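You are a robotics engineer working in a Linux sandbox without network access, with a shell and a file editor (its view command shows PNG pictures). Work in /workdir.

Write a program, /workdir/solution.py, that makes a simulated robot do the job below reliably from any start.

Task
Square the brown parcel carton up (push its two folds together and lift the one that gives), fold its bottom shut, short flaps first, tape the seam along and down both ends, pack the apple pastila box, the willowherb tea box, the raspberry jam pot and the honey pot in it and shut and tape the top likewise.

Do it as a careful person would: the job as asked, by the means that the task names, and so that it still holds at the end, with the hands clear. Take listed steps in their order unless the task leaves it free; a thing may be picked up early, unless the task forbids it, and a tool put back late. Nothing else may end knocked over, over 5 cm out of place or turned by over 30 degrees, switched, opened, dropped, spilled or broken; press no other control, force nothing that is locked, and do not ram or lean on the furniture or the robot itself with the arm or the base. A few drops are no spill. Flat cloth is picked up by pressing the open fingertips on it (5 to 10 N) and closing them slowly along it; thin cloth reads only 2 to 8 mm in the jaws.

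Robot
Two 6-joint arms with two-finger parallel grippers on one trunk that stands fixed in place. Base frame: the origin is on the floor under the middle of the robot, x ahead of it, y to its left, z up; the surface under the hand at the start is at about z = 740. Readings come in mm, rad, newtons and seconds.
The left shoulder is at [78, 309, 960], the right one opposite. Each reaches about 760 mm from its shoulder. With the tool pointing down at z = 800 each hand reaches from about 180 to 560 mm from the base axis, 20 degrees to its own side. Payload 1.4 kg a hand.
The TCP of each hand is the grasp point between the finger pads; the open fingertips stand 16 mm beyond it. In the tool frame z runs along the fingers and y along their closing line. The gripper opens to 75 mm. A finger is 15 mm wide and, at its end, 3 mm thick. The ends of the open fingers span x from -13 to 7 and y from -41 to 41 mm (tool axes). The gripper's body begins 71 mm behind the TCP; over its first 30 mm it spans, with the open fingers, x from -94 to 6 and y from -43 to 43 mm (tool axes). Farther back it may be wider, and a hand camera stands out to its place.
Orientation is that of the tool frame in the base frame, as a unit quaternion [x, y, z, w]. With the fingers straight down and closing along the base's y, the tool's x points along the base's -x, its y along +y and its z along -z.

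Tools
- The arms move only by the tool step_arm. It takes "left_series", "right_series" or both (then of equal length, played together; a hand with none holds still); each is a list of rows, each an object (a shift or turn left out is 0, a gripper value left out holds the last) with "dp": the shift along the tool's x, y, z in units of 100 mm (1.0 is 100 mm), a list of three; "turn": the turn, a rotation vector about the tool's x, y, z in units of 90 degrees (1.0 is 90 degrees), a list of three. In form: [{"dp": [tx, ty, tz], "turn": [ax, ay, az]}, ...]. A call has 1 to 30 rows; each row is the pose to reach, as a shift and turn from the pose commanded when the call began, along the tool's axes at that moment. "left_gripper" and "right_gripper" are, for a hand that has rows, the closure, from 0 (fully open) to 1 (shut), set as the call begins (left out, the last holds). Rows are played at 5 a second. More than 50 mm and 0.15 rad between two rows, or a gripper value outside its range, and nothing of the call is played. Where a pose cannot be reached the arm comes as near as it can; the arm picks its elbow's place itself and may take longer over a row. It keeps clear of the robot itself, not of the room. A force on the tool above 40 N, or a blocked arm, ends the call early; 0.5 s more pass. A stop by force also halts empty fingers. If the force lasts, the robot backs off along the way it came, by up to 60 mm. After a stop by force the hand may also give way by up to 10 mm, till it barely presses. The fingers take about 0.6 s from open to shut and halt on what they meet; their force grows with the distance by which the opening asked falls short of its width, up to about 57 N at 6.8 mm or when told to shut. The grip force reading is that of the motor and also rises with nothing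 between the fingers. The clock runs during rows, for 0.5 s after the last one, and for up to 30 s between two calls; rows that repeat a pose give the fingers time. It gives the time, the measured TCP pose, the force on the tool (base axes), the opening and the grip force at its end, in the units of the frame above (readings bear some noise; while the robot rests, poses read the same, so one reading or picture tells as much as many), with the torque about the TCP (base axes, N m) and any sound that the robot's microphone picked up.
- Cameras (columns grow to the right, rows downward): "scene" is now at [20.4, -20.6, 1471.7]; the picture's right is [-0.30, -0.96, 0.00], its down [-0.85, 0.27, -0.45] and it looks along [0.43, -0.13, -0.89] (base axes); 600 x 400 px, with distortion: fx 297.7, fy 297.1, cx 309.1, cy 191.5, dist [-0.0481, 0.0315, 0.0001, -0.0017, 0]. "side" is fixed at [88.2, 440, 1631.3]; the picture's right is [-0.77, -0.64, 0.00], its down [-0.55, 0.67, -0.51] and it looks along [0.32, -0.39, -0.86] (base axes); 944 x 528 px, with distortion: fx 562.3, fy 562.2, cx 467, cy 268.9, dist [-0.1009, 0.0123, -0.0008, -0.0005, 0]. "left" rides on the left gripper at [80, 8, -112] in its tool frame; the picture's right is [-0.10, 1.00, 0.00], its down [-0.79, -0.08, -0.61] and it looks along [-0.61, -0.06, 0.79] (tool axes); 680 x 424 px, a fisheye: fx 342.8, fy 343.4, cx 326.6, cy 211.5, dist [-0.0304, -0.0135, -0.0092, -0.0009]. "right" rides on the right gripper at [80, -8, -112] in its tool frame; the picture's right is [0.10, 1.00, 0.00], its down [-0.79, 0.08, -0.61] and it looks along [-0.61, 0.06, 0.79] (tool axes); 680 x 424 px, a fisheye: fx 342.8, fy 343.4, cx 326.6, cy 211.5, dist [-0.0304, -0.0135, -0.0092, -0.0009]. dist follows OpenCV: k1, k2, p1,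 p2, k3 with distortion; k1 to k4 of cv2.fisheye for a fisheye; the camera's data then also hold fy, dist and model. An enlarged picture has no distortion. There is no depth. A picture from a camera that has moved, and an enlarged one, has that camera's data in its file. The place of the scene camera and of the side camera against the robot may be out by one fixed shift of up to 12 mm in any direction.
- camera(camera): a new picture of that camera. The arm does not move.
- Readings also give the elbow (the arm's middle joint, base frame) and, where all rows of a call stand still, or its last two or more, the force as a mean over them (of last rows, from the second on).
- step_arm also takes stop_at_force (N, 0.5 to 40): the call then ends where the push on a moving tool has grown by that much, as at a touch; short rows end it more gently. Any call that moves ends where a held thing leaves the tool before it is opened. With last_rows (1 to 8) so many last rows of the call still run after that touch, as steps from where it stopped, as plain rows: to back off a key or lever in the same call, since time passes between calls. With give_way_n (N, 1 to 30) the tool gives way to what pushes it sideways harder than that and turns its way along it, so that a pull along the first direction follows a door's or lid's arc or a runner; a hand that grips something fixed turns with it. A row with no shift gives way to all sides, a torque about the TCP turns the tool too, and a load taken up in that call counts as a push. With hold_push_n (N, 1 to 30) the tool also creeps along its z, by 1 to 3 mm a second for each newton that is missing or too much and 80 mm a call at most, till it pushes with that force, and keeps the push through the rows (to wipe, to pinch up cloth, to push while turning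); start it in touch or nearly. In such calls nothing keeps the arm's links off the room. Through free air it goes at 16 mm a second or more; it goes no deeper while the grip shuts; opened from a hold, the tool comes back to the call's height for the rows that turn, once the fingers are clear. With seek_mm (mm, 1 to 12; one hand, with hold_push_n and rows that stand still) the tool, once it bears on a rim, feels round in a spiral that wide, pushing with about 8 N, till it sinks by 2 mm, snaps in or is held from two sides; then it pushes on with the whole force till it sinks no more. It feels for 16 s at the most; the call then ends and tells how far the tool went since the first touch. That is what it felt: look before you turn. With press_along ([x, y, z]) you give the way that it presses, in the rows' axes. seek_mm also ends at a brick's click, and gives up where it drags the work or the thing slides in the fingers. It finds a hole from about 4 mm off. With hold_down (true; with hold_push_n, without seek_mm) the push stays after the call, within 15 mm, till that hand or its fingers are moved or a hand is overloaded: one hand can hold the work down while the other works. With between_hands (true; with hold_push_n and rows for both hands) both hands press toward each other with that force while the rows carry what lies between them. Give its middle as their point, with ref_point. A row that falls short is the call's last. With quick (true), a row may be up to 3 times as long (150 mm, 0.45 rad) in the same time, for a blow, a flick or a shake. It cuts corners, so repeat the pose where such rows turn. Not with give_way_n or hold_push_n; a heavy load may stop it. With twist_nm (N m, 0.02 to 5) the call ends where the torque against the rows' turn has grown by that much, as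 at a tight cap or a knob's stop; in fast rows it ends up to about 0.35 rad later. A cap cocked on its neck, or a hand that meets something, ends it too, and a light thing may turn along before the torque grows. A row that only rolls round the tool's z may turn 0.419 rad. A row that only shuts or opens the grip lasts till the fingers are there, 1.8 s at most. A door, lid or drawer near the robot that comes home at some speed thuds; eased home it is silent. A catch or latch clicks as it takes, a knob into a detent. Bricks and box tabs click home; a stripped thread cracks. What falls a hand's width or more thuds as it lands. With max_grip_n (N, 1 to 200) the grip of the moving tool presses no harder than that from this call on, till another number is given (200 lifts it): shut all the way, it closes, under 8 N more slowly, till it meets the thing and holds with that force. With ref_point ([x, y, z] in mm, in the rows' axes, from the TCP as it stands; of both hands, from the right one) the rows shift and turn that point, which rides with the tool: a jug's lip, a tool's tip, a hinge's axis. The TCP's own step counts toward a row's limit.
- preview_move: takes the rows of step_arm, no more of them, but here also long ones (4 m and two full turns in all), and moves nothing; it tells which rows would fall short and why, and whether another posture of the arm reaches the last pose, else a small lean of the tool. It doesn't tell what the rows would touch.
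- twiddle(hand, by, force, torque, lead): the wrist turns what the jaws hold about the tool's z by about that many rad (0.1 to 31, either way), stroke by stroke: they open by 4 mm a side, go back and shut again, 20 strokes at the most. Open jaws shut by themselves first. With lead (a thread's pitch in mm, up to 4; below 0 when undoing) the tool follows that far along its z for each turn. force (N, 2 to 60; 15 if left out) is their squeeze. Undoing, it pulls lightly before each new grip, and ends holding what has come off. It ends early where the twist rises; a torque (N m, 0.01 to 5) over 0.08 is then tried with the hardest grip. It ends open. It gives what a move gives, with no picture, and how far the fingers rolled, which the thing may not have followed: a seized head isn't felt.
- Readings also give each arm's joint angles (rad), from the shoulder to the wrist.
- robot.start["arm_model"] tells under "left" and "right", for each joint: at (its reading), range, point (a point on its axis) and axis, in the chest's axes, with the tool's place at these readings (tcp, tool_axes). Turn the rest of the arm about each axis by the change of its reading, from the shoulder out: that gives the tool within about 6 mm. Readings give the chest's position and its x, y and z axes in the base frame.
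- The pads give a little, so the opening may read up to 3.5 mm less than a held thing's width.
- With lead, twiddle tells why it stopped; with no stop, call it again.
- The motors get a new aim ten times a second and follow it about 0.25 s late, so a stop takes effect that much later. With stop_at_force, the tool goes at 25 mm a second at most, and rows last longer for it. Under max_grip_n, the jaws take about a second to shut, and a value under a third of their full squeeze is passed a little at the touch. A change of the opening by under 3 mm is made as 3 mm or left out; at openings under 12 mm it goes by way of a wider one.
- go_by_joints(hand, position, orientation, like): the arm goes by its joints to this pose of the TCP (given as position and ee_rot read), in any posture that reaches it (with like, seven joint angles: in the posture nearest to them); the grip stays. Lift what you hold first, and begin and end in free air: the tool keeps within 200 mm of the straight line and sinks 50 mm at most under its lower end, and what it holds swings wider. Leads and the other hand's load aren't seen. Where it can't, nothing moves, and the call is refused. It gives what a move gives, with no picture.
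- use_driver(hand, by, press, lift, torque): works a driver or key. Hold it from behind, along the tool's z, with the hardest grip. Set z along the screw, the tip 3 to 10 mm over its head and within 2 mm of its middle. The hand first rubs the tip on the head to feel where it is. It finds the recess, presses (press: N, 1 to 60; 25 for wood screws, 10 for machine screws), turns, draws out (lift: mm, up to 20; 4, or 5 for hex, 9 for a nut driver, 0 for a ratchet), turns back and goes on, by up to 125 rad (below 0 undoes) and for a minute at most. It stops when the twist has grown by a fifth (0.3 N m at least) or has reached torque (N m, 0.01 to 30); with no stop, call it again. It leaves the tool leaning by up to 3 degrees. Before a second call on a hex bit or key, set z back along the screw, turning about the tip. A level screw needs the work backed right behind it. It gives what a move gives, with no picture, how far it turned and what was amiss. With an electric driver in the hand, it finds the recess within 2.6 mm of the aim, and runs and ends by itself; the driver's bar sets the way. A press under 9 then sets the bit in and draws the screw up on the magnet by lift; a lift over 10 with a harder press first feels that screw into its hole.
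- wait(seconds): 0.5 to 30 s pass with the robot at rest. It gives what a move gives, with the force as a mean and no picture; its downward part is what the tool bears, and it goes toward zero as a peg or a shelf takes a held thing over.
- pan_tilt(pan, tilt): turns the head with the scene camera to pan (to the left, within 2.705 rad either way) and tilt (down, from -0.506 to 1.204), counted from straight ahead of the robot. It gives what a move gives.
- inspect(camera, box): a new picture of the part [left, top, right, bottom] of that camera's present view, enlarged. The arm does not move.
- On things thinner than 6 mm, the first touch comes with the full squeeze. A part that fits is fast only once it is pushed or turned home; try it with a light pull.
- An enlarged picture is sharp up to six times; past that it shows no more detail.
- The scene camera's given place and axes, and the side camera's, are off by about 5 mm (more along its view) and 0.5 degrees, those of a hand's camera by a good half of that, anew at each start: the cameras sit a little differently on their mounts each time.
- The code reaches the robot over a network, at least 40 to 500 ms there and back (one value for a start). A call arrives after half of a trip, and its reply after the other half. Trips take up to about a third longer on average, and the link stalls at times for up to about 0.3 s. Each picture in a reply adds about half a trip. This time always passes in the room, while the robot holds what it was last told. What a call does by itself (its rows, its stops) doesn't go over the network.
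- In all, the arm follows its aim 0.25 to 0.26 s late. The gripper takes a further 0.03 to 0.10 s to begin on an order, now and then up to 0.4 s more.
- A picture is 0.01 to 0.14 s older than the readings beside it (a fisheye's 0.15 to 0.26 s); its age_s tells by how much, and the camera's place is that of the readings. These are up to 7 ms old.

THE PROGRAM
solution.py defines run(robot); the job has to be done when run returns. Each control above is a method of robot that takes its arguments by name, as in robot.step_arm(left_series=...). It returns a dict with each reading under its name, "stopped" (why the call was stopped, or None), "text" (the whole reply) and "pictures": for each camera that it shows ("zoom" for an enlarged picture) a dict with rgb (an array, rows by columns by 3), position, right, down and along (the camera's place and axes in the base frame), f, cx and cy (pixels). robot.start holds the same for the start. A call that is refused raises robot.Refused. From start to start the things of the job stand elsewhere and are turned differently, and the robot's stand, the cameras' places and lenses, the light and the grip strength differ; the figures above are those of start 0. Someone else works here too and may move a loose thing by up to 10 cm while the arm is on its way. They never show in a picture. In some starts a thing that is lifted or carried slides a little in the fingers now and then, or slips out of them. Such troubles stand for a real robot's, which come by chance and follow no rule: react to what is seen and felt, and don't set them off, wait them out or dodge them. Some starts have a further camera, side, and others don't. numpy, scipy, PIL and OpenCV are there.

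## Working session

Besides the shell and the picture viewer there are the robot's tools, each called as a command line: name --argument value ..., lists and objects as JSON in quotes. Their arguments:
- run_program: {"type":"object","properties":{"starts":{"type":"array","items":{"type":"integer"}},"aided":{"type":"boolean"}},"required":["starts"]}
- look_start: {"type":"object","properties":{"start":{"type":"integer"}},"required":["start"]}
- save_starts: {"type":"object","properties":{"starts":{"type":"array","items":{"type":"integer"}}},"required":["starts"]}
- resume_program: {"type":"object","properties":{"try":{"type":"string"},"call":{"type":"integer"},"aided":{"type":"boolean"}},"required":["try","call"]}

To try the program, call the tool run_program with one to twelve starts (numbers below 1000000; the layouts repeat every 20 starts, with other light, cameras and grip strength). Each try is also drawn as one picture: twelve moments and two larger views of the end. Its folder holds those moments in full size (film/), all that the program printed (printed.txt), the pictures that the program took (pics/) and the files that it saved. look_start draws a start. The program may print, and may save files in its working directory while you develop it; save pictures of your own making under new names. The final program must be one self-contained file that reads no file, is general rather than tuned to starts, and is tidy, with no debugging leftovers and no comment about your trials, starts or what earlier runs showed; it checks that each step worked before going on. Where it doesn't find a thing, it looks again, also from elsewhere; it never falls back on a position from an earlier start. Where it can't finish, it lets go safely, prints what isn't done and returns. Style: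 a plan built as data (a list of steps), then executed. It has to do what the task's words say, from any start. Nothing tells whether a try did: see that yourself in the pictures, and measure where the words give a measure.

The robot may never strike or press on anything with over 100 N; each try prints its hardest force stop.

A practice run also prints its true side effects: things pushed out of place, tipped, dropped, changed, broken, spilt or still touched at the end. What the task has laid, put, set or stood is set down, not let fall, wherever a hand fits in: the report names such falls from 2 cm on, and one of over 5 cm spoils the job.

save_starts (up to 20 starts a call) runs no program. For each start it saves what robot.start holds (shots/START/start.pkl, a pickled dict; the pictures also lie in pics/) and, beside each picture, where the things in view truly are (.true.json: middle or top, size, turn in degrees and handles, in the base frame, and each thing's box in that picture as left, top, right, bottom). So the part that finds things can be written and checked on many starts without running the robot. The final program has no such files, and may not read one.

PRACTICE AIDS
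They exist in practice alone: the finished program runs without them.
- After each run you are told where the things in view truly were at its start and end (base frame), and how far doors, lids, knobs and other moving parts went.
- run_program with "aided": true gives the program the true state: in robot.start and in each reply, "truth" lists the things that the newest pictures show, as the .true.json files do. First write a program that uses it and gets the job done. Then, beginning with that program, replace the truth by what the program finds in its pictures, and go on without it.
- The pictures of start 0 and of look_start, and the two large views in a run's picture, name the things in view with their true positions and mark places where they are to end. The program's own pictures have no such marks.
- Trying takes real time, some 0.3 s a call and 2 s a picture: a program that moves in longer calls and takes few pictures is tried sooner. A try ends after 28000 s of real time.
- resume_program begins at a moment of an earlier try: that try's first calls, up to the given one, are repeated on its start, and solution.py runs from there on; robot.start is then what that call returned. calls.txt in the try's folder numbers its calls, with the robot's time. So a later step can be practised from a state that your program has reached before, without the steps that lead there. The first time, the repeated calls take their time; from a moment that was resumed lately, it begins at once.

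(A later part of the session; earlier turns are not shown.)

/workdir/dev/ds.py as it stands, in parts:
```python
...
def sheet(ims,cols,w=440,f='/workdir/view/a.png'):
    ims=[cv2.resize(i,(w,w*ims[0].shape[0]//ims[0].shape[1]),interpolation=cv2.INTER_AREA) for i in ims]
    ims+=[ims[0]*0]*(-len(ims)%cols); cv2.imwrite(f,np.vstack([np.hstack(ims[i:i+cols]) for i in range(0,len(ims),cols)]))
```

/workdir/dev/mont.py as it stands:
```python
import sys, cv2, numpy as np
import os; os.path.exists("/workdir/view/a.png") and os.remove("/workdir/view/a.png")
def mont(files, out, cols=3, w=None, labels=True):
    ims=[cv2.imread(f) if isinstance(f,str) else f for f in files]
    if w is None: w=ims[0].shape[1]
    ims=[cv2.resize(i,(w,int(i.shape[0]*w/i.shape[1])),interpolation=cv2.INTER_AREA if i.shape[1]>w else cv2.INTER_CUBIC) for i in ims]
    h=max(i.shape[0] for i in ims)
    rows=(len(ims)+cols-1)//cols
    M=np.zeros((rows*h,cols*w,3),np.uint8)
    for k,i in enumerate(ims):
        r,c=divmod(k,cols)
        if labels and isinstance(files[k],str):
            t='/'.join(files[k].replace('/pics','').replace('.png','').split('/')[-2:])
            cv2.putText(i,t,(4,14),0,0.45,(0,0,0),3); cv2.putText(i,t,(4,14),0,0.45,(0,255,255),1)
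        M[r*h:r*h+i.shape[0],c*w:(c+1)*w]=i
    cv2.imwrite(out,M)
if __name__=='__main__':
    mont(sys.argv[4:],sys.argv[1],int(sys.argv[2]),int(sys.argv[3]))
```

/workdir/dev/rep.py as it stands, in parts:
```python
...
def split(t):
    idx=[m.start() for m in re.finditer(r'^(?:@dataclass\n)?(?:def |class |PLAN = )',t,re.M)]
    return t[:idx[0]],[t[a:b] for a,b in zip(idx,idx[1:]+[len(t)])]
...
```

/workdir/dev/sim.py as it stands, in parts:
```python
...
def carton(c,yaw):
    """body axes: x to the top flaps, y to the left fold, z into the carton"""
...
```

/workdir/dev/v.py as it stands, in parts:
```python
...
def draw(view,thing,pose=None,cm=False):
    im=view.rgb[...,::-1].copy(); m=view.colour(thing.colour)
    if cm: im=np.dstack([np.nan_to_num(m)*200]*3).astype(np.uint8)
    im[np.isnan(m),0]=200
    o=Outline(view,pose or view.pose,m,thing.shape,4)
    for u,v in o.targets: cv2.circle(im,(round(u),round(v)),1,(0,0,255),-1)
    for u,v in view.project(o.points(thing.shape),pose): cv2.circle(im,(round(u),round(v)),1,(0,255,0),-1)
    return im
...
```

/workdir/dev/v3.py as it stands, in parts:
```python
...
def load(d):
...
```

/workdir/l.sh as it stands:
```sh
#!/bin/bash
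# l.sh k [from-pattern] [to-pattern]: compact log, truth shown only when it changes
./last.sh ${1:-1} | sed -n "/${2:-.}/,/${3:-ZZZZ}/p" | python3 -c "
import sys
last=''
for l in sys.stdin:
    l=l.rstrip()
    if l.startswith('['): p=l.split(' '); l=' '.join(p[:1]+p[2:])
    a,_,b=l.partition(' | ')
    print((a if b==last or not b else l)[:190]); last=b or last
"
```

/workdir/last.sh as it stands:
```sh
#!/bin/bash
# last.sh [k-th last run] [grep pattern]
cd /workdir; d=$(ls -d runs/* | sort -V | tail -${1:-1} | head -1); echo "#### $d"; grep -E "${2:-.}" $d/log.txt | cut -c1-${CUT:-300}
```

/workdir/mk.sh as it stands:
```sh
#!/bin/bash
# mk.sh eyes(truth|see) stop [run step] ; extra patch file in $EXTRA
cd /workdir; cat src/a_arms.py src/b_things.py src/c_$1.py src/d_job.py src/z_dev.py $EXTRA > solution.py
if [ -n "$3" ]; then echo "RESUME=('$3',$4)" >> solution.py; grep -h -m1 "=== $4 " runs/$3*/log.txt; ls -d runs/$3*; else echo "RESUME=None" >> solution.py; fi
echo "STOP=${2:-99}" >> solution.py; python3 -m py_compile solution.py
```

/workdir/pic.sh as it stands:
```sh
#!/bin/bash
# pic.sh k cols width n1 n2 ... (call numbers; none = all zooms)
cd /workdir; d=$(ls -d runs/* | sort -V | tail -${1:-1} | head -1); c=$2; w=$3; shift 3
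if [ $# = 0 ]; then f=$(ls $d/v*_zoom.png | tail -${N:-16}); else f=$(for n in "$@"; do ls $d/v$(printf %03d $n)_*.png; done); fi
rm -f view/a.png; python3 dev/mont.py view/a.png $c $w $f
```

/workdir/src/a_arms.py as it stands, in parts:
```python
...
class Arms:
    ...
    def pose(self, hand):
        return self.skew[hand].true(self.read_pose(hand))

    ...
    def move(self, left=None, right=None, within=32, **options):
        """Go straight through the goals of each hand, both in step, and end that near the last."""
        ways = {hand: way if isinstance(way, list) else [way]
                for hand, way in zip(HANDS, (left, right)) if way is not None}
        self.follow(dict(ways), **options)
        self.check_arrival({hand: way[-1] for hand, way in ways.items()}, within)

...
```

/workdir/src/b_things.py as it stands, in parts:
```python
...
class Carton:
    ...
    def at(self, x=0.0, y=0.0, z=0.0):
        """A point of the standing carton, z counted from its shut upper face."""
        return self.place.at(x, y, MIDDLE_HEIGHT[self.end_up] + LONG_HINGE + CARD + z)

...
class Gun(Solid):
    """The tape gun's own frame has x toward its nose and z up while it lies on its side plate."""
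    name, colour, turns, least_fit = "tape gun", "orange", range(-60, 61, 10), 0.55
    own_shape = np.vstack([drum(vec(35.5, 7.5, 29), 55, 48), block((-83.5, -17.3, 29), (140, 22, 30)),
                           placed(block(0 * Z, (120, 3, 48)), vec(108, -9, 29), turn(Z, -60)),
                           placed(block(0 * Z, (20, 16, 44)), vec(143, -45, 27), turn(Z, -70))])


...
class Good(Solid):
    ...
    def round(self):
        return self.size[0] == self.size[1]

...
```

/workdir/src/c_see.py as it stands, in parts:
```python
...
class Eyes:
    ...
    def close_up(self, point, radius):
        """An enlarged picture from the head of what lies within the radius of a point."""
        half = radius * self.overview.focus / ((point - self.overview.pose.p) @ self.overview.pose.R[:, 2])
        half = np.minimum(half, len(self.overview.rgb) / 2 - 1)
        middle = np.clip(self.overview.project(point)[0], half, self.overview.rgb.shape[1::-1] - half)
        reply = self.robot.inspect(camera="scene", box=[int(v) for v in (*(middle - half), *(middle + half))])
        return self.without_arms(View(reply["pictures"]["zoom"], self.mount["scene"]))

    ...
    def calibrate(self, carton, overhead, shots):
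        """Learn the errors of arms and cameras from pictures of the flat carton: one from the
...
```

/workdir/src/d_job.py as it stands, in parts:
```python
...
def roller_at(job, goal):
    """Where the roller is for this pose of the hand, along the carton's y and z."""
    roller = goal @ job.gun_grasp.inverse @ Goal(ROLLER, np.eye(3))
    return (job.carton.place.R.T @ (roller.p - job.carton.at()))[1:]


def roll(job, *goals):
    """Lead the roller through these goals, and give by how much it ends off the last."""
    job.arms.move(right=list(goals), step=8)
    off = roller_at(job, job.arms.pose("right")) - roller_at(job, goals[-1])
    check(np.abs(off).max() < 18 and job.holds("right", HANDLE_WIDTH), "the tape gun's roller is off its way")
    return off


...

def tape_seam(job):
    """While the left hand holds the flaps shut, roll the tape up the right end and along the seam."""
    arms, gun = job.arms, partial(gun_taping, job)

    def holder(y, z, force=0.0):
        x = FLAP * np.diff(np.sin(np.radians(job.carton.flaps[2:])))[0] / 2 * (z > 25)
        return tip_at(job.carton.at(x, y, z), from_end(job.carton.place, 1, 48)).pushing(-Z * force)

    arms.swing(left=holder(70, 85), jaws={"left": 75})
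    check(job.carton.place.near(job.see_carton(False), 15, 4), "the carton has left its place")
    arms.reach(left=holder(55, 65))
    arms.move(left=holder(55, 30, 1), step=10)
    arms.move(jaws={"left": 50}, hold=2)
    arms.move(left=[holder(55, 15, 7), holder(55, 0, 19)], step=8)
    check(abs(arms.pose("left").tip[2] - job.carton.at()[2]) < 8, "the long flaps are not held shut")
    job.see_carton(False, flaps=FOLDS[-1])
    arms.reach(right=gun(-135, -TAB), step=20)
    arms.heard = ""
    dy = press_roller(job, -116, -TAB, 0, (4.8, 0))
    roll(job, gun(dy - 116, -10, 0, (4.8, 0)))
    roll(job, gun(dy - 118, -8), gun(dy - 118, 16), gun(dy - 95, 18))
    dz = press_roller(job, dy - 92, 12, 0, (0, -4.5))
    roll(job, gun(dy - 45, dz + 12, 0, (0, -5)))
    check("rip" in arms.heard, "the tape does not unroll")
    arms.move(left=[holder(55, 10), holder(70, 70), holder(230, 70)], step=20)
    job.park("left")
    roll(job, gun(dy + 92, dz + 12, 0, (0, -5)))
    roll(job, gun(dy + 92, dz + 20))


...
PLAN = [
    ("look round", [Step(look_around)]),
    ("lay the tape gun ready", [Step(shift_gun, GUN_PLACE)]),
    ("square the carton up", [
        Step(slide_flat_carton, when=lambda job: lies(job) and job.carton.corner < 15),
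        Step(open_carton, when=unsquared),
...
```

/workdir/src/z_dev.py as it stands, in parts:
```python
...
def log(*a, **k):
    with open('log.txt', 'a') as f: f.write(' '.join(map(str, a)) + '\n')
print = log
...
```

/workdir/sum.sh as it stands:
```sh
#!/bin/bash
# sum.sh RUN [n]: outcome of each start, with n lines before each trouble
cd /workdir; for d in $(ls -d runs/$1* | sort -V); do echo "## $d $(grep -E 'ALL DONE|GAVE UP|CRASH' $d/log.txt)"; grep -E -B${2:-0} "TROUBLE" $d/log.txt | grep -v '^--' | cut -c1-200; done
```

```bash
cd /workdir && sed -i 's/range(-60, 61, 10), 0.55/range(-60, 61, 10), 0.48/' src/b_things.py && ./mk.sh see && python3 dev/dry2.py 0 2>&1 | tail -5
```

```text
   !! gap (19, 'heel', 'honey', '+10')    [181] pick_good:1455 L(514,9
   !! gap (-13, 'cam', 'carton+10')    [244] leave_end_walls:1096 L
   !! gap (14, 'finger', 'carton+10')    [255] fold_right_flap:1170 L
=== 47 @347 ALL DONE t=821
```

run_program --starts '[20,21,22,23]' --aided true

```text
start 20: the program ran to its end; ended at 543 s after 257 calls; force stops 0; side effects: none; picture: runs/085_start20/film.png
truly, at the start (base frame, mm): apple pastila box middle [515.0, 89.0, 765.0], turned -97.0 degrees; brown parcel carton inside top [425.0, -145.0, 813.0], turned -114.0 degrees; willowherb tea box middle [599.0, 78.0, 783.0], turned -97.0 degrees; raspberry jam pot middle [434.0, 144.0, 785.0], turned -97.0 degrees; honey pot middle [423.0, 57.0, 785.0], turned -97.0 degrees; brown parcel carton back bottom flap middle [330.0, -256.0, 751.0], turned to 0.0 degrees (shut 90.0, open 0.0); brown parcel carton right bottom flap middle [322.0, -285.0, 744.0], turned to -0.0 degrees (shut 90.0, open 0.0); brown parcel carton front bottom flap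 middle [387.0, -128.0, 742.0], turned to 0.0 degrees (shut 90.0, open 0.0); brown parcel carton left bottom flap middle [403.0, -102.0, 748.0], turned to 0.0 degrees (shut 90.0, open 0.0); brown parcel carton back wall middle [410.0, -291.0, 751.0], turned to 178.0 degrees (shut 90.0, open 0.0); brown parcel carton right wall middle [397.0, -319.0, 744.0], turned to 2.0 degrees (shut 90.0, open 0.0); brown parcel carton left wall middle [478.0, -136.0, 748.0], turned to 2.0 degrees (shut 90.0, open 0.0); brown parcel carton back top flap middle [489.0, -326.0, 751.0], turned to 0.0 degrees (shut 90.0, open 0.0); brown parcel carton right top flap middle [473.0, -352.0, 744.0], turned to -0.0 degrees (shut 90.0, open 0.0); brown parcel carton front top flap middle [545.0, -198.0, 742.0], turned to 0.0 degrees (shut 90.0, open 0.0); brown parcel carton left top flap middle [553.0, -169.0, 748.0], turned to 0.0 degrees (shut 90.0, open 0.0)
truly, at the end (base frame, mm): brown parcel carton middle [381.0, -249.0, 861.0], turned -83.0 degrees; apple pastila box middle [515.0, 89.0, 765.0], turned -97.0 degrees; brown parcel carton inside top [452.0, -240.0, 906.0], turned -83.0 degrees; willowherb tea box middle [599.0, 78.0, 783.0], turned -97.0 degrees; raspberry jam pot middle [434.0, 144.0, 785.0], turned -97.0 degrees; honey pot middle [423.0, 57.0, 785.0], turned -97.0 degrees; radio tuning knob middle [391.0, -803.0, 946.0], turned to 0.0 degrees (shut 0.0, open 270.0); radio volume knob middle [438.0, -803.0, 946.0], turned to 0.0 degrees (shut 0.0, open 270.0); brown parcel carton right wall middle [466.0, -341.0, 861.0], turned to 89.9 degrees (shut 90.0, open 0.0); brown parcel carton right bottom flap middle [461.0, -306.0, 908.0], turned to 90.0 degrees (shut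 90.0, open 0.0); red tape gun middle [488.0, -571.0, 769.0], turned 38.0 degrees; brown parcel carton front bottom flap middle [417.0, -245.0, 912.0], turned to 90.3 degrees (shut 90.0, open 0.0); brown parcel carton right top flap middle [465.0, -341.0, 779.0], turned to 0.0 degrees (shut 90.0, open 0.0); radio middle [490.0, -854.0, 986.0], turned 180.0 degrees; brown parcel carton front top flap middle [382.0, -249.0, 775.0], turned to 1.3 degrees (shut 90.0, open 0.0)
truly, parts that move: brown parcel carton back bottom flap turns from 90 (shut) to 0 (open) degrees: 0 at the start, -4.5 to 90.3 on the way, 90.3 at the end; brown parcel carton right bottom flap turns from 90 (shut) to 0 (open) degrees: -0 at the start, -0 to 93.6 on the way, 90 at the end; brown parcel carton front bottom flap turns from 90 (shut) to 0 (open) degrees: 0 at the start, 0 to 90.3 on the way, 90.3 at the end; brown parcel carton left bottom flap turns from 90 (shut) to 0 (open) degrees: 0 at the start, 0 to 106.9 on the way, 90 at the end; brown parcel carton back wall turns from 90 (shut) to 0 (open) degrees: 178 at the start, 45 to 178 on the way, 90.1 at the end; brown parcel carton right wall turns from 90 (shut) to 0 (open) degrees: 2 at the start, 2 to 135 on the way, 89.9 at the end; brown parcel carton left wall turns from 90 (shut) to 0 (open) degrees: 2 at the start, 2 to 135 on the way, 89.9 at the end; brown parcel carton back top flap turns from 90 (shut) to 0 (open) degrees: 0 at the start, -0.1 to 4.6 on the way, 1 at the end

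start 21: the program ran to its end; ended at 321 s after 125 calls; force stops 0; side effects: none; picture: runs/085_start21/film.png
truly, at the start (base frame, mm): brown parcel carton middle [449.0, -173.0, 742.0], turned -90.0 degrees; apple pastila box middle [503.0, 98.0, 765.0], turned -104.0 degrees; brown parcel carton inside top [404.0, -173.0, 813.0], turned -90.0 degrees; willowherb tea box middle [584.0, 79.0, 783.0], turned -104.0 degrees; raspberry jam pot middle [428.0, 162.0, 785.0], turned -104.0 degrees; honey pot middle [407.0, 76.0, 785.0], turned -104.0 degrees; brown parcel carton left bottom flap middle [366.0, -143.0, 748.0], turned to 0.0 degrees (shut 90.0, open 0.0); brown parcel carton front bottom flap middle [362.0, -173.0, 742.0], turned to 0.0 degrees (shut 90.0, open 0.0); brown parcel carton left wall middle [449.0, -143.0, 748.0], turned to 2.0 degrees (shut 90.0, open 0.0); brown parcel carton back bottom flap middle [362.0, -313.0, 751.0], turned to 0.0 degrees (shut 90.0, open 0.0); brown parcel carton right bottom flap middle [366.0, -343.0, 744.0], turned to -0.0 degrees (shut 90.0, open 0.0); brown parcel carton back wall middle [448.0, -313.0, 751.0], turned to 178.0 degrees (shut 90.0, open 0.0); brown parcel carton left top flap middle [531.0, -143.0, 748.0], turned to 0.0 degrees (shut 90.0, open 0.0); brown parcel carton front top flap middle [535.0, -174.0, 742.0], turned to 0.0 degrees (shut 90.0, open 0.0); brown parcel carton right wall middle [448.0, -344.0, 744.0], turned to 2.0 degrees (shut 90.0, open 0.0); brown parcel carton back top flap middle [535.0, -313.0, 751.0], turned to 0.0 degrees (shut 90.0, open 0.0)
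truly, at the end (base frame, mm): brown parcel carton middle [449.0, -173.0, 742.0], turned -90.0 degrees; apple pastila box middle [503.0, 98.0, 765.0], turned -104.0 degrees; brown parcel carton inside top [404.0, -173.0, 813.0], turned -90.0 degrees; willowherb tea box middle [584.0, 79.0, 783.0], turned -104.0 degrees; raspberry jam pot middle [428.0, 162.0, 785.0], turned -104.0 degrees; honey pot middle [407.0, 76.0, 785.0], turned -104.0 degrees; radio tuning knob middle [392.0, -802.0, 946.0], turned to 0.0 degrees (shut 0.0, open 270.0); radio volume knob middle [438.0, -802.0, 946.0], turned to 0.0 degrees (shut 0.0, open 270.0); red tape gun middle [466.0, -557.0, 769.0], turned 10.0 degrees; brown parcel carton right bottom flap middle [366.0, -343.0, 744.0], turned to -0.0 degrees (shut 90.0, open 0.0); brown parcel carton back bottom flap middle [362.0, -313.0, 751.0], turned to 0.0 degrees (shut 90.0, open 0.0); brown parcel carton right wall middle [448.0, -344.0, 744.0], turned to 2.0 degrees (shut 90.0, open 0.0); radio middle [490.0, -854.0, 986.0], turned -180.0 degrees; brown parcel carton back wall middle [448.0, -313.0, 751.0], turned to 178.0 degrees (shut 90.0, open 0.0)
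truly, parts that move: brown parcel carton left bottom flap turns from 90 (shut) to 0 (open) degrees: 0 at the start, 0 to 0 on the way, 0 at the end; brown parcel carton front bottom flap turns from 90 (shut) to 0 (open) degrees: 0 at the start, 0 to 0 on the way, 0 at the end; brown parcel carton left wall turns from 90 (shut) to 0 (open) degrees: 2 at the start, 2 to 2 on the way, 2 at the end; brown parcel carton back bottom flap turns from 90 (shut) to 0 (open) degrees: 0 at the start, 0 to 0 on the way, 0 at the end; brown parcel carton right bottom flap turns from 90 (shut) to 0 (open) degrees: -0 at the start, -0 to -0 on the way, -0 at the end; brown parcel carton back wall turns from 90 (shut) to 0 (open) degrees: 178 at the start, 178 to 178 on the way, 178 at the end; brown parcel carton left top flap turns from 90 (shut) to 0 (open) degrees: 0 at the start, 0 to 0 on the way, 0 at the end; brown parcel carton front top flap turns from 90 (shut) to 0 (open) degrees: 0 at the start, 0 to 0 on the way, 0 at the end

start 22: the program ran to its end; ended at 992 s after 481 calls; force stops 0; side effects: none; picture: runs/085_start22/film.png
truly, at the start (base frame, mm): brown parcel carton middle [441.0, -174.0, 742.0], turned -102.0 degrees; apple pastila box middle [530.0, 130.0, 765.0], turned -86.0 degrees; brown parcel carton inside top [398.0, -164.0, 813.0], turned -102.0 degrees; willowherb tea box middle [613.0, 135.0, 783.0], turned -86.0 degrees; raspberry jam pot middle [439.0, 168.0, 785.0], turned -86.0 degrees; honey pot middle [445.0, 80.0, 785.0], turned -86.0 degrees; brown parcel carton back bottom flap middle [328.0, -292.0, 751.0], turned to 0.0 degrees (shut 90.0, open 0.0); brown parcel carton front bottom flap middle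 [357.0, -156.0, 742.0], turned to 0.0 degrees (shut 90.0, open 0.0); brown parcel carton left bottom flap middle [367.0, -127.0, 748.0], turned to 0.0 degrees (shut 90.0, open 0.0); brown parcel carton right bottom flap middle [325.0, -323.0, 744.0], turned to -0.0 degrees (shut 90.0, open 0.0); brown parcel carton back wall middle [412.0, -310.0, 751.0], turned to 178.0 degrees (shut 90.0, open 0.0); brown parcel carton left wall middle [448.0, -144.0, 748.0], turned to 2.0 degrees (shut 90.0, open 0.0); brown parcel carton back top flap middle [497.0, -328.0, 751.0], turned to 0.0 degrees (shut 90.0, open 0.0); brown parcel carton front top flap middle [526.0, -191.0, 742.0], turned to 0.0 degrees (shut 90.0, open 0.0); brown parcel carton left top flap middle [528.0, -161.0, 748.0], turned to 0.0 degrees (shut 90.0, open 0.0); red tape gun middle [459.0, -567.0, 769.0], turned -6.0 degrees
truly, at the end (base frame, mm): brown parcel carton middle [506.0, -177.0, 792.0], turned -88.0 degrees; apple pastila box middle [398.0, -136.0, 765.0], turned -87.0 degrees; brown parcel carton inside top [435.0, -180.0, 748.0], turned -88.0 degrees; willowherb tea box middle [464.0, -117.0, 782.0], turned -88.0 degrees; honey pot middle [465.0, -232.0, 784.0], turned 119.0 degrees; radio tuning knob middle [391.0, -803.0, 946.0], turned to 0.0 degrees (shut 0.0, open 270.0); radio volume knob middle [438.0, -803.0, 946.0], turned to 0.0 degrees (shut 0.0, open 270.0); red tape gun middle [455.0, -567.0, 769.0], turned -5.0 degrees; radio middle [490.0, -854.0, 986.0], turned 180.0 degrees; brown parcel carton right wall middle [437.0, -282.0, 792.0], turned to 89.8 degrees (shut 90.0, open 0.0); brown parcel carton right top flap middle [436.0, -246.0, 839.0], turned to 90.0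 degrees (shut 90.0, open 0.0)
truly, parts that move: brown parcel carton back bottom flap turns from 90 (shut) to 0 (open) degrees: 0 at the start, -3.7 to 90.3 on the way, 90 at the end; brown parcel carton front bottom flap turns from 90 (shut) to 0 (open) degrees: 0 at the start, -1.4 to 90.3 on the way, 90 at the end; brown parcel carton left bottom flap turns from 90 (shut) to 0 (open) degrees: 0 at the start, -0.2 to 107.3 on the way, 89.7 at the end; brown parcel carton right bottom flap turns from 90 (shut) to 0 (open) degrees: -0 at the start, -0 to 92.3 on the way, 89.7 at the end; brown parcel carton back wall turns from 90 (shut) to 0 (open) degrees: 178 at the start, 45 to 178 on the way, 90.2 at the end; brown parcel carton left wall turns from 90 (shut) to 0 (open) degrees: 2 at the start, 2 to 135 on the way, 89.8 at the end; brown parcel carton back top flap turns from 90 (shut) to 0 (open) degrees: 0 at the start, -1.5 to 90.3 on the way, 90.3 at the end; brown parcel carton front top flap turns from 90 (shut) to 0 (open) degrees: 0 at the start, -1.4 to 90.3 on the way, 90.3 at the end

start 23: the program ran to its end; ended at 944 s after 433 calls; force stops 0; side effects: none; picture: runs/085_start23/film.png
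truly, at the start (base frame, mm): brown parcel carton middle [425.0, -174.0, 742.0], turned -101.0 degrees; apple pastila box middle [518.0, 111.0, 765.0], turned -83.0 degrees; brown parcel carton inside top [381.0, -166.0, 813.0], turned -101.0 degrees; willowherb tea box middle [601.0, 121.0, 783.0], turned -83.0 degrees; raspberry jam pot middle [425.0, 144.0, 785.0], turned -83.0 degrees; honey pot middle [436.0, 56.0, 785.0], turned -83.0 degrees; brown parcel carton left bottom flap middle [349.0, -129.0, 748.0], turned to 0.0 degrees (shut 90.0, open 0.0); brown parcel carton front bottom flap middle [340.0, -158.0, 742.0], turned to 0.0 degrees (shut 90.0, open 0.0); brown parcel carton left wall middle [430.0, -144.0, 748.0], turned to 2.0 degrees (shut 90.0, open 0.0); brown parcel carton back bottom flap middle [314.0, -296.0, 751.0], turned to 0.0 degrees (shut 90.0, open 0.0); brown parcel carton back wall middle [399.0, -311.0, 751.0], turned to 178.0 degrees (shut 90.0, open 0.0); brown parcel carton left top flap middle [511.0, -159.0, 748.0], turned to 0.0 degrees (shut 90.0, open 0.0); brown parcel carton front top flap middle [510.0, -190.0, 742.0], turned to 0.0 degrees (shut 90.0, open 0.0); brown parcel carton back top flap middle [484.0, -327.0, 751.0], turned to 0.0 degrees (shut 90.0, open 0.0); parcel goods board middle [510.0, 110.0, 744.0], turned -83.0 degrees
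truly, at the end (base frame, mm): brown parcel carton middle [506.0, -184.0, 792.0], turned -89.0 degrees; apple pastila box middle [400.0, -141.0, 765.0], turned -90.0 degrees; brown parcel carton inside top [434.0, -185.0, 748.0], turned -89.0 degrees; willowherb tea box middle [459.0, -123.0, 782.0], turned -92.0 degrees; raspberry jam pot middle [404.0, -246.0, 784.0], turned -60.0 degrees; honey pot middle [467.0, -237.0, 784.0], turned 121.0 degrees; radio tuning knob middle [392.0, -802.0, 946.0], turned to 0.0 degrees (shut 0.0, open 270.0); radio volume knob middle [438.0, -802.0, 946.0], turned to 0.0 degrees (shut 0.0, open 270.0); red tape gun middle [469.0, -590.0, 769.0], turned -10.0 degrees; radio middle [490.0, -854.0, 986.0], turned -180.0 degrees; brown parcel carton right wall middle [435.0, -286.0, 792.0], turned to 89.8 degrees (shut 90.0, open 0.0); brown parcel carton right top flap middle [435.0, -251.0, 839.0], turned to 90.0 degrees (shut 90.0, open 0.0)
truly, parts that move: brown parcel carton left bottom flap turns from 90 (shut) to 0 (open) degrees: 0 at the start, -0.7 to 106.4 on the way, 89.7 at the end; brown parcel carton front bottom flap turns from 90 (shut) to 0 (open) degrees: 0 at the start, 0 to 90.3 on the way, 90 at the end; brown parcel carton left wall turns from 90 (shut) to 0 (open) degrees: 2 at the start, 2 to 135 on the way, 89.8 at the end; brown parcel carton back bottom flap turns from 90 (shut) to 0 (open) degrees: 0 at the start, -3.9 to 90.3 on the way, 90 at the end; brown parcel carton back wall turns from 90 (shut) to 0 (open) degrees: 178 at the start, 45 to 178 on the way, 90.2 at the end; brown parcel carton left top flap turns from 90 (shut) to 0 (open) degrees: 0 at the start, 0 to 106.5 on the way, 90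 at the end; brown parcel carton front top flap turns from 90 (shut) to 0 (open) degrees: 0 at the start, -2.2 to 90.3 on the way, 90.3 at the end; brown parcel carton back top flap turns from 90 (shut) to 0 (open) degrees: 0 at the start, -0.4 to 90.3 on the way, 90.3 at the end
```

```bash
cd /workdir; ./sum.sh 085 2; grep -h "held" runs/085*/log.txt | cut -c1-50
```

```text
## runs/085_start20 GAVE UP
[167] take_gun:1328 R(456,-473,1123) e(-1,-1,-4) F(1,-1,-3) o22 | c(372,-175,861) y-2 t90 bb38 fb41 rb86
[168] . held (10,-3,3)(0,-24,0) 0.20/0.08 0.44/0.81 0.43/0.79 0.24/0.22 0.41/0.77
TROUBLE shut and tape the bottom: the tape gun has slid in the fingers
[189] take_gun:1328 R(459,-471,1124) e(0,1,-4) F(1,-2,-3) o22 | c(372,-175,861) y-2 t90 bb38 fb41 lb86 rb86
[190] . held (14,-3,5)(0,-21,0) 0.20/0.12 0.41/0.55 0.43/0.50 0.40/0.65 0.43/0.49
TROUBLE shut and tape the bottom: the tape gun has slid in the fingers
[235] tape_left_end:1414 L(426,-162,987) e(0,0,2) F(-4,3,-2) o0 | c(372,-293,861) y11 t90
[236] tape_left_end:1415 L(419,-136,892) e(-7,6,-24) F(1,-6,7) o0 | c(372,-293,861) y11 t90
TROUBLE shut and tape the bottom: the left hand is held up
## runs/085_start21 GAVE UP
[39] park:901 R(191,-573,972) e(0,0,-2) F(0,2,-1) o75 | c(449,-173,742) y0 t0
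[40] . see carton (444,-172,0) err(-5,1,0) k2 f(0,0,0,0) 1.0/1.00
TROUBLE look round: the pictures of the flat carton do not agree
[80] park:901 R(191,-571,974) e(-1,2,-1) F(-1,2,-1) o75 | c(449,-173,742) y0 t0
[81] . see carton (444,-172,0) err(-5,1,0) k2 f(0,0,0,0) 1.0/1.00
TROUBLE look round: the pictures of the flat carton do not agree
[121] park:901 R(190,-572,973) e(-1,0,-1) F(1,0,-1) o75 | c(449,-173,742) y0 t0
[122] . see carton (444,-172,0) err(-5,1,0) k2 f(0,0,1,0) 1.0/1.00
TROUBLE look round: the pictures of the flat carton do not agree
## runs/085_start22 === 47 @479 ALL DONE t=988
[160] . held (7,-3,0)(0,0,0) 0.21/0.96 0.21/0.96
[161] take_gun:1327 R(394,-667,840) e(5,3,-28) F(1,-1,1) o0 | c(365,-180,861) y1 t90 rb86 stopped in row 7 (right hand): the held thing left the tool; the commanded pose is now the measured one
TROUBLE shut and tape the bottom: a move was stopped (stopped in row 7 (right hand): the held thing left the tool; the commanded pose is now the measured one)
[252] pick_good:1453 L(551,122,812) e(2,-7,1) F(-2,0,0) o66 | c(382,-87,792) y23 t90
[253] pick_good:1454 L(549,124,787) e(1,-5,21) F(-1,0,6) o66 | c(382,-87,792) y23 t90
TROUBLE pack the apple pastila box: the left hand is held up
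[286] pick_good:1454 L(614,126,787) e(0,-6,0) F(-5,2,0) o75 | c(380,-89,792) y21 t90
[287] pick_good:1455 L(616,125,790) e(1,-7,4) F(0,0,0) o45 | c(380,-89,792) y21 t90 stopped in row 4 (left hand): the held thing left the tool; the commanded pose is now the measured one
TROUBLE pack the willowherb tea box: a move was stopped (stopped in row 4 (left hand): the held thing left the tool; the commanded pose is now the measured one)
## runs/085_start23 === 47 @431 ALL DONE t=940
[165] . held (5,-3,-2)(0,0,0) 0.20/1.00 0.20/1.00
[168] . held (10,-3,3)(0,-24,0) 0.20/0.08 0.44/0.8
[187] . held (6,-3,-2)(0,0,0) 0.21/0.96 0.21/0.96
[190] . held (14,-3,5)(0,-21,0) 0.20/0.12 0.41/0.5
[210] . held (5,-2,-2)(0,0,0) 0.20/1.00 0.20/0.96
[213] . held (5,-2,-3)(0,-1,0) 0.20/0.88 0.20/0.88
TROUBLE shut and tape the bottom: the left hand is
[160] . held (7,-3,0)(0,0,0) 0.21/0.96 0.21/0.96
[161] take_gun:1327 R(394,-667,840) e(5,3,-28) F(1
TROUBLE shut and tape the bottom: a move was stopp
[174] . held (7,-3,1)(0,0,0) 0.21/0.92 0.21/0.92
[177] . held (8,-4,1)(0,-5,0) 0.21/0.70 0.21/0.73 
TROUBLE pack the apple pastila box: the left hand 
[287] pick_good:1455 L(616,125,790) e(1,-7,4) F(0,
TROUBLE pack the willowherb tea box: a move was st
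[417] . held (3,-3,0)(0,0,0) 0.20/1.00 0.20/1.00
[420] . held (4,-3,-1)(0,-1,0) 0.21/0.73 0.21/0.73
[151] . held (5,-3,-2)(0,0,0) 0.20/0.96 0.20/0.96
[154] . held (5,-3,-2)(0,0,0) 0.20/0.84 0.20/0.80 
[370] . held (5,-2,0)(0,0,0) 0.21/0.92 0.21/0.92
[373] . held (5,-3,-1)(0,-1,0) 0.20/0.80 0.20/0.80
```

```bash
cd /workdir && sed -n '/^\[210\]/,/^\[237\]/p' runs/085_start20/log.txt | cut -c1-170; python3 dev/v3.py runs/085_start2[0123]
```

```text
[210] . held (5,-2,-2)(0,0,0) 0.20/1.00 0.20/0.96
   !! reach right (409,-672,882) q(-52,63,32,86,90,94) -0.01
[211] take_gun:1327 R(407,-671,858) e(-2,1,-7) F(-2,3,-6) o22 | c(372,-175,861) y-2 t90 rb86
[212] take_gun:1328 R(458,-472,1127) e(-1,1,0) F(1,-2,-3) o22 | c(372,-175,861) y-2 t90 bb38 fb41 rb86
[213] . held (5,-2,-3)(0,-1,0) 0.20/0.88 0.20/0.88 0.46/0.01 0.21/0.89 0.40/0.00
=== 15 @213 tape_seam t=441 cpu=13 retry
[214] tape_seam:1379 L(443,-110,1004) e(0,1,4) F(-4,3,-2) o75 | c(372,-175,861) y-2 t90 bb38 fb41 lb86 rb86
[215] . see carton (440,-182,-1) err(-4,-5,1) k88 f(85,86,36,41) 0.8/0.87
[216] tape_seam:1381 L(441,-126,981) e(-1,1,1) F(3,-1,1) o75 | c(372,-175,861) y-2 t90 bb38 fb41 lb86 rb86
[217] tape_seam:1382 L(443,-129,959) e(0,-2,14) F(3,-1,3) o75 | c(371,-175,861) y-2 t90 bb46 fb49 lb87 rb87
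[218] tape_seam:1383 L(442,-129,956) e(0,-2,11) F(0,1,2) o50 | c(372,-174,861) y-2 t90 bb57 fb58 lb87 rb87
[219] tape_seam:1384 L(435,-125,917) e(-5,2,2) F(0,-1,19) o50 | c(372,-174,861) y-2 t90
[220] . see carton (440,-182,-1) err(-3,-6,1) k89 f(90,90,90,90) 0.7/0.86
[221] tape_seam:1387 R(460,-348,1055) e(-2,0,0) F(1,0,-3) o22 | c(372,-174,861) y-2 t90
[222] press_roller:1364 R(461,-330,1053) e(-2,-1,-2) F(1,-6,-3) o22 | c(372,-174,861) y-2 t90 heard: rip
[223] tape_seam:1390 R(462,-328,1091) e(0,-1,-6) F(0,-5,-6) o22 | c(372,-174,861) y-2 t90 heard: rip
[224] tape_seam:1391 R(462,-306,1125) e(-1,0,0) F(1,0,-5) o22 | c(372,-174,861) y-2 t90
[225] press_roller:1364 R(460,-303,1116) e(-2,0,-3) F(0,0,2) o22 | c(372,-174,861) y-2 t90 heard: rip
[226] tape_seam:1393 R(463,-259,1116) e(0,-3,0) F(0,-1,0) o22 | c(372,-174,861) y-2 t90 heard: rip
[227] tape_seam:1395 L(442,48,982) e(-1,1,-3) F(2,0,0) o50 | c(372,-174,861) y-2 t90
[228] park:901 L(281,479,963) e(-2,-3,-1) F(2,1,0) o50 | c(372,-174,861) y-2 t90
[229] tape_seam:1397 R(466,-117,1107) e(1,3,-9) F(-1,0,-1) o22 | c(370,-189,861) y-1 t90 heard: rip, rip, rip
[230] tape_seam:1398 R(465,-117,1123) e(0,3,-1) F(0,0,-6) o19 | c(372,-293,861) y11 t90 heard: snap
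=== 16 @230 tape_left_end t=478 cpu=14 retry
[231] tape_left_end:1411 R(466,139,963) e(-1,0,9) F(-2,-5,-3) o19 | c(372,-293,861) y11 t90
[232] tape_left_end:1412 R(466,138,941) e(-1,1,12) F(1,1,-4) o19 | c(372,-293,861) y11 t90
[233] tape_left_end:1412 R(467,136,929) e(-1,-1,0) F(-1,-2,-3) o19 | c(372,-293,861) y11 t90
[234] tape_left_end:1413 L(499,179,1099) e(-1,-1,-1) F(-1,0,0) o0 | c(372,-293,861) y11 t90
[235] tape_left_end:1414 L(426,-162,987) e(0,0,2) F(-4,3,-2) o0 | c(372,-293,861) y11 t90
[236] tape_left_end:1415 L(419,-136,892) e(-7,6,-24) F(1,-6,7) o0 | c(372,-293,861) y11 t90
TROUBLE shut and tape the bottom: the left hand is held up
[237] back_off:1508 L(420,-144,898) e(2,-9,7) F(0,-3,4) o16 | c(372,-293,861) y11 t90
085_start20 fit [71 89 90 92 94 96] L [ 0.2 -0.8  1.6  0.9  0.4 -0.3] 0.0 R [ 0.6 -0.6  0.6  4.1  1.9  0.3] 3.0
the pictures of the flat carton do not agree
085_start21 fit [ 0  0  1  1  7 13] L [ 0.1 -1.3  2.5 -4.6  1.3 -1.4] 9.0 R [-0.1  0.2  0.4  1.1 -0.2  0.9] 3.0
085_start22 fit [62 76 77 78 83 91] L [-0.1 -1.7  0.9  1.6  1.   0.6] -2.0 R [0.2 0.3 0.1 0.2 0.2 1.5] 4.0
085_start23 fit [87 91 96 98 99 99] L [ 0.3 -0.6  1.8 -3.8  0.8  1. ] 1.0 R [-0.1 -0.2  0.8  1.6  0.9 -2.8] 3.0
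```

```bash
cd /workdir && python3 - <<'EOF'
s=open('src/d_job.py').read()
a=s.index('def tape_seam'); b=s.index('    roll(job, gun(dy + 92, dz + 12')
open('/tmp/x5.py','w').write('_ts=tape_seam\n'+s[a:b]+'''    log('dy',dy,dz)
    for y in (0,40,74,79,84,89):
        arms.move(right=[gun(dy+y-4,dz+25)],step=25)
        roll(job,gun(dy+y-4,dz+12,0,(0,-5)),gun(dy+y,dz+12,0,(0,-5))); log('at',roller_at(job,arms.pose('right'))-(dy,dz))
        arms.move(right=[gun(dy+y,dz+30),gun(-230,50)]); job.eyes.close_up(job.carton.at(),140)
    raise Halt
for n,ss in PLAN:
    for s in ss:
        if s.action is _ts: s.action=tape_seam
''')
EOF
EXTRA=/tmp/x5.py ./mk.sh see 99 085_start23 15
```

```text
=== 15 @154 tape_seam t=348 cpu=10
runs/085_start23
```

resume_program --try "085_start23" --call 154 --aided true

```text
start 23: the program ran to its end; ended at 429 s after 42 calls; force stops 0; side effects: parcel gun is still touched; picture: runs/086_start23/film.png
truly, at the start (base frame, mm): brown parcel carton middle [425.0, -174.0, 742.0], turned -101.0 degrees; apple pastila box middle [518.0, 111.0, 765.0], turned -83.0 degrees; brown parcel carton inside top [381.0, -166.0, 813.0], turned -101.0 degrees; willowherb tea box middle [601.0, 121.0, 783.0], turned -83.0 degrees; raspberry jam pot middle [425.0, 144.0, 785.0], turned -83.0 degrees; honey pot middle [436.0, 56.0, 785.0], turned -83.0 degrees; brown parcel carton left bottom flap middle [349.0, -129.0, 748.0], turned to 0.0 degrees (shut 90.0, open 0.0); brown parcel carton front bottom flap middle [340.0, -158.0, 742.0], turned to 0.0 degrees (shut 90.0, open 0.0); brown parcel carton left wall middle [430.0, -144.0, 748.0], turned to 2.0 degrees (shut 90.0, open 0.0); brown parcel carton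 back bottom flap middle [314.0, -296.0, 751.0], turned to 0.0 degrees (shut 90.0, open 0.0); brown parcel carton back wall middle [399.0, -311.0, 751.0], turned to 178.0 degrees (shut 90.0, open 0.0); brown parcel carton left top flap middle [511.0, -159.0, 748.0], turned to 0.0 degrees (shut 90.0, open 0.0); brown parcel carton front top flap middle [510.0, -190.0, 742.0], turned to 0.0 degrees (shut 90.0, open 0.0); brown parcel carton back top flap middle [484.0, -327.0, 751.0], turned to 0.0 degrees (shut 90.0, open 0.0); parcel goods board middle [510.0, 110.0, 744.0], turned -83.0 degrees
truly, at the end (base frame, mm): brown parcel carton middle [373.0, -172.0, 861.0], turned -87.0 degrees; apple pastila box middle [518.0, 111.0, 765.0], turned -83.0 degrees; brown parcel carton inside top [445.0, -168.0, 906.0], turned -87.0 degrees; willowherb tea box middle [601.0, 121.0, 783.0], turned -83.0 degrees; raspberry jam pot middle [425.0, 144.0, 785.0], turned -83.0 degrees; honey pot middle [436.0, 56.0, 785.0], turned -83.0 degrees; red tape gun middle [460.0, -446.0, 1102.0], turned -138.0 degrees; brown parcel carton right bottom flap middle [449.0, -234.0, 908.0], turned to 90.0 degrees (shut 90.0, open 0.0); brown parcel carton right wall middle [451.0, -270.0, 861.0], turned to 89.9 degrees (shut 90.0, open 0.0); brown parcel carton back bottom flap middle [481.0, -166.0, 912.0], turned to 90.3 degrees (shut 90.0, open 0.0); brown parcel carton front bottom flap middle [409.0, -170.0, 912.0], turned to 90.3 degrees (shut 90.0, open 0.0); brown parcel carton back wall middle [517.0, -164.0, 861.0], turned to 90.1 degrees (shut 90.0, open 0.0); brown parcel carton right top flap middle [451.0, -270.0, 779.0], turned to 0.0 degrees (shut 90.0, open 0.0); brown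 parcel carton left bottom flap middle [441.0, -102.0, 908.0], turned to 90.0 degrees (shut 90.0, open 0.0)
truly, parts that move: brown parcel carton left bottom flap turns from 90 (shut) to 0 (open) degrees: 0 at the start, -0.7 to 106.4 on the way, 90 at the end; brown parcel carton front bottom flap turns from 90 (shut) to 0 (open) degrees: 0 at the start, 0 to 90.3 on the way, 90.3 at the end; brown parcel carton left wall turns from 90 (shut) to 0 (open) degrees: 2 at the start, 2 to 135 on the way, 89.9 at the end; brown parcel carton back bottom flap turns from 90 (shut) to 0 (open) degrees: 0 at the start, -3.9 to 90.4 on the way, 90.3 at the end; brown parcel carton back wall turns from 90 (shut) to 0 (open) degrees: 178 at the start, 45 to 178 on the way, 90.1 at the end; brown parcel carton left top flap turns from 90 (shut) to 0 (open) degrees: 0 at the start, 0 to 0 on the way, 0 at the end; brown parcel carton front top flap turns from 90 (shut) to 0 (open) degrees: 0 at the start, -1.2 to 2.4 on the way, -0.2 at the end; brown parcel carton back top flap turns from 90 (shut) to 0 (open) degrees: 0 at the start, 0 to 4.3 on the way, 1 at the end
```

```bash
cd /workdir && ./l.sh 1 'press_roller' | cut -c1-130 | head -50; N=7 ./pic.sh 1 3 480
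```

```text
[164] R(476,-317,1053) e(-1,-2,-2) F(0,-6,-5) o22 | c(374,-172,861) y3 t90
[165] R(478,-314,1093) e(0,0,-4) F(0,-6,-5) o22 | c(373,-172,861) y3 t90 heard: rip
[166] R(476,-294,1126) e(-1,-1,1) F(1,-2,-6) o22 | c(373,-172,861) y3 t90
[167] R(475,-291,1120) e(-1,-2,0) F(0,-1,2) o22 | c(373,-172,861) y3 t90 heard: rip
[168] R(474,-247,1120) e(1,-4,0) F(-1,-1,0) o22
[169] L(434,59,980) e(0,0,-5) F(0,-2,0) o50 | c(373,-172,861) y3 t90
[170] L(281,481,964) e(-2,-1,0) F(1,1,0) o50
dy 2.0899810579192177 -0.09809127784274096
[171] R(473,-202,1132) e(2,0,0) F(0,0,-3) o22
[172] R(471,-201,1120) e(0,-4,0) F(0,0,0) o22 | c(373,-172,861) y3 t90 heard: rip
at [-4.  12.3]
[173] R(484,-432,1154) e(-1,-3,-3) F(-1,2,-6) o22 | c(373,-172,861) y3 t90 heard: snap
[175] R(468,-161,1130) e(-1,0,-3) F(-2,-2,-4) o22 | c(373,-172,861) y3 t90
[176] R(468,-161,1120) e(-1,-4,1) F(-1,-1,1) o22 | c(373,-172,861) y3 t90 heard: rip
at [36.4 12.5]
[177] R(484,-433,1155) e(0,-4,-2) F(-2,1,-5) o22 | c(373,-172,861) y3 t90 heard: snap
[179] R(467,-128,1131) e(0,-1,-1) F(-1,-2,-5) o22 | c(373,-172,861) y3 t90
[180] R(467,-127,1121) e(0,-3,1) F(-1,-2,0) o22 | c(373,-172,861) y3 t90 heard: rip
at [71.1 13.2]
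[181] R(482,-432,1155) e(-2,-2,-3) F(-2,2,-4) o22 | c(373,-172,861) y3 t90 heard: snap
[183] R(465,-121,1133) e(-1,2,0) F(-2,-2,-6) o22 | c(373,-172,861) y3 t90
[184] R(466,-121,1121) e(0,-2,1) F(-1,-2,1) o22 | c(373,-172,861) y3 t90 heard: rip
at [76.6 13.2]
[185] R(483,-431,1155) e(-1,-2,-3) F(-1,2,-5) o22 | c(373,-172,861) y3 t90 heard: snap
[187] R(467,-118,1130) e(1,0,-2) F(-2,-2,-6) o22 | c(373,-172,861) y3 t90
[188] R(467,-117,1121) e(1,-4,1) F(-2,-1,1) o22 | c(373,-172,861) y3 t90 heard: rip
at [80.  13.1]
[189] R(482,-432,1154) e(-3,-2,-4) F(-2,2,-5) o22 | c(373,-172,861) y3 t90 heard: snap
[191] R(468,-113,1132) e(1,0,-1) F(-2,-2,-5) o22 | c(373,-172,861) y3 t90
[192] R(467,-111,1121) e(1,-2,1) F(-2,-1,0) o22 | c(373,-172,861) y3 t90 heard: rip
at [86.6 13.2]
[193] R(483,-431,1154) e(-1,-2,-3) F(-2,2,-6) o22 | c(373,-172,861) y3 t90 heard: snap
```

View /workdir/view/a.png

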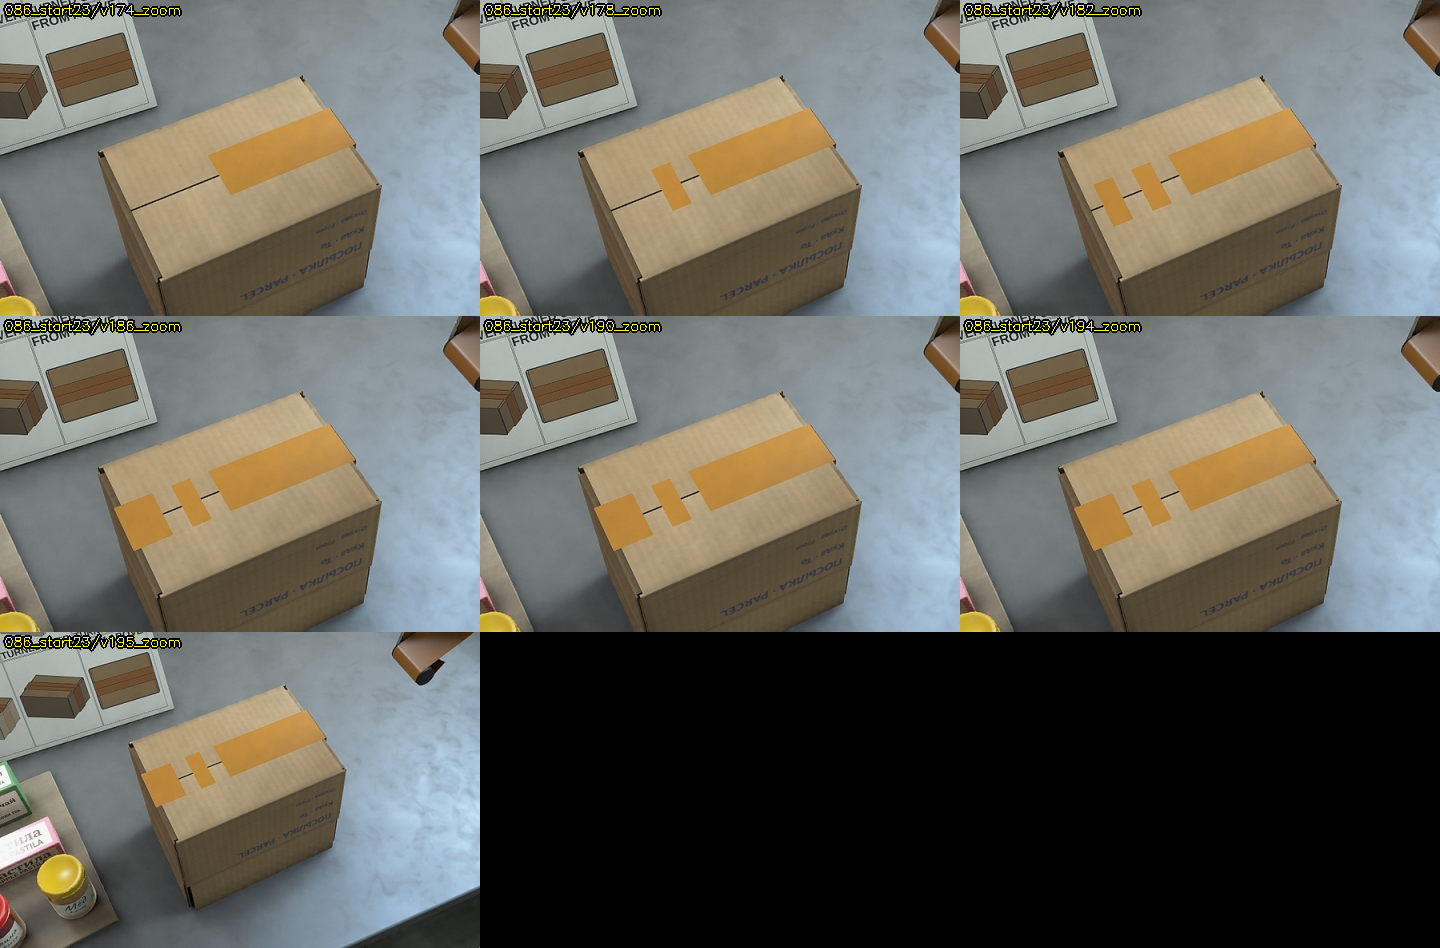

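```bash
cd /workdir && sed -i 's/dy + 92/dy + 81/g; s/press_roller(job, dy - 92/press_roller(job, dy - 96/; s/gun(dy - 95, 18)/gun(dy - 98, 18)/' src/d_job.py; cat > dev/v8.py <<'EOF'
exec(open('/workdir/dev/v3.py').read().split('out={}')[0])
r,c,over,shots=load(sys.argv[1])
try: r.eyes.calibrate(c,over,shots)
except Trouble as t: print(t)
v,ins,fi,a=FITS[-1]; sh,poses=a[2](v); print((fi*100).round())
class T: colour='brown'; shape=sh
sheet([draw(vw,T,None if len(sys.argv)>2 else p,cm=False) for (h,read,vw),p in zip(shots,poses[1:])],4,390)
EOF
python3 dev/v8.py runs/085_start21 raw
```

```text
the pictures of the flat carton do not agree
[100.  99. 100.  99. 100. 100. 100.  99.  40.  14.   0.  16.   1.  22.   1.   1.   7.]
```

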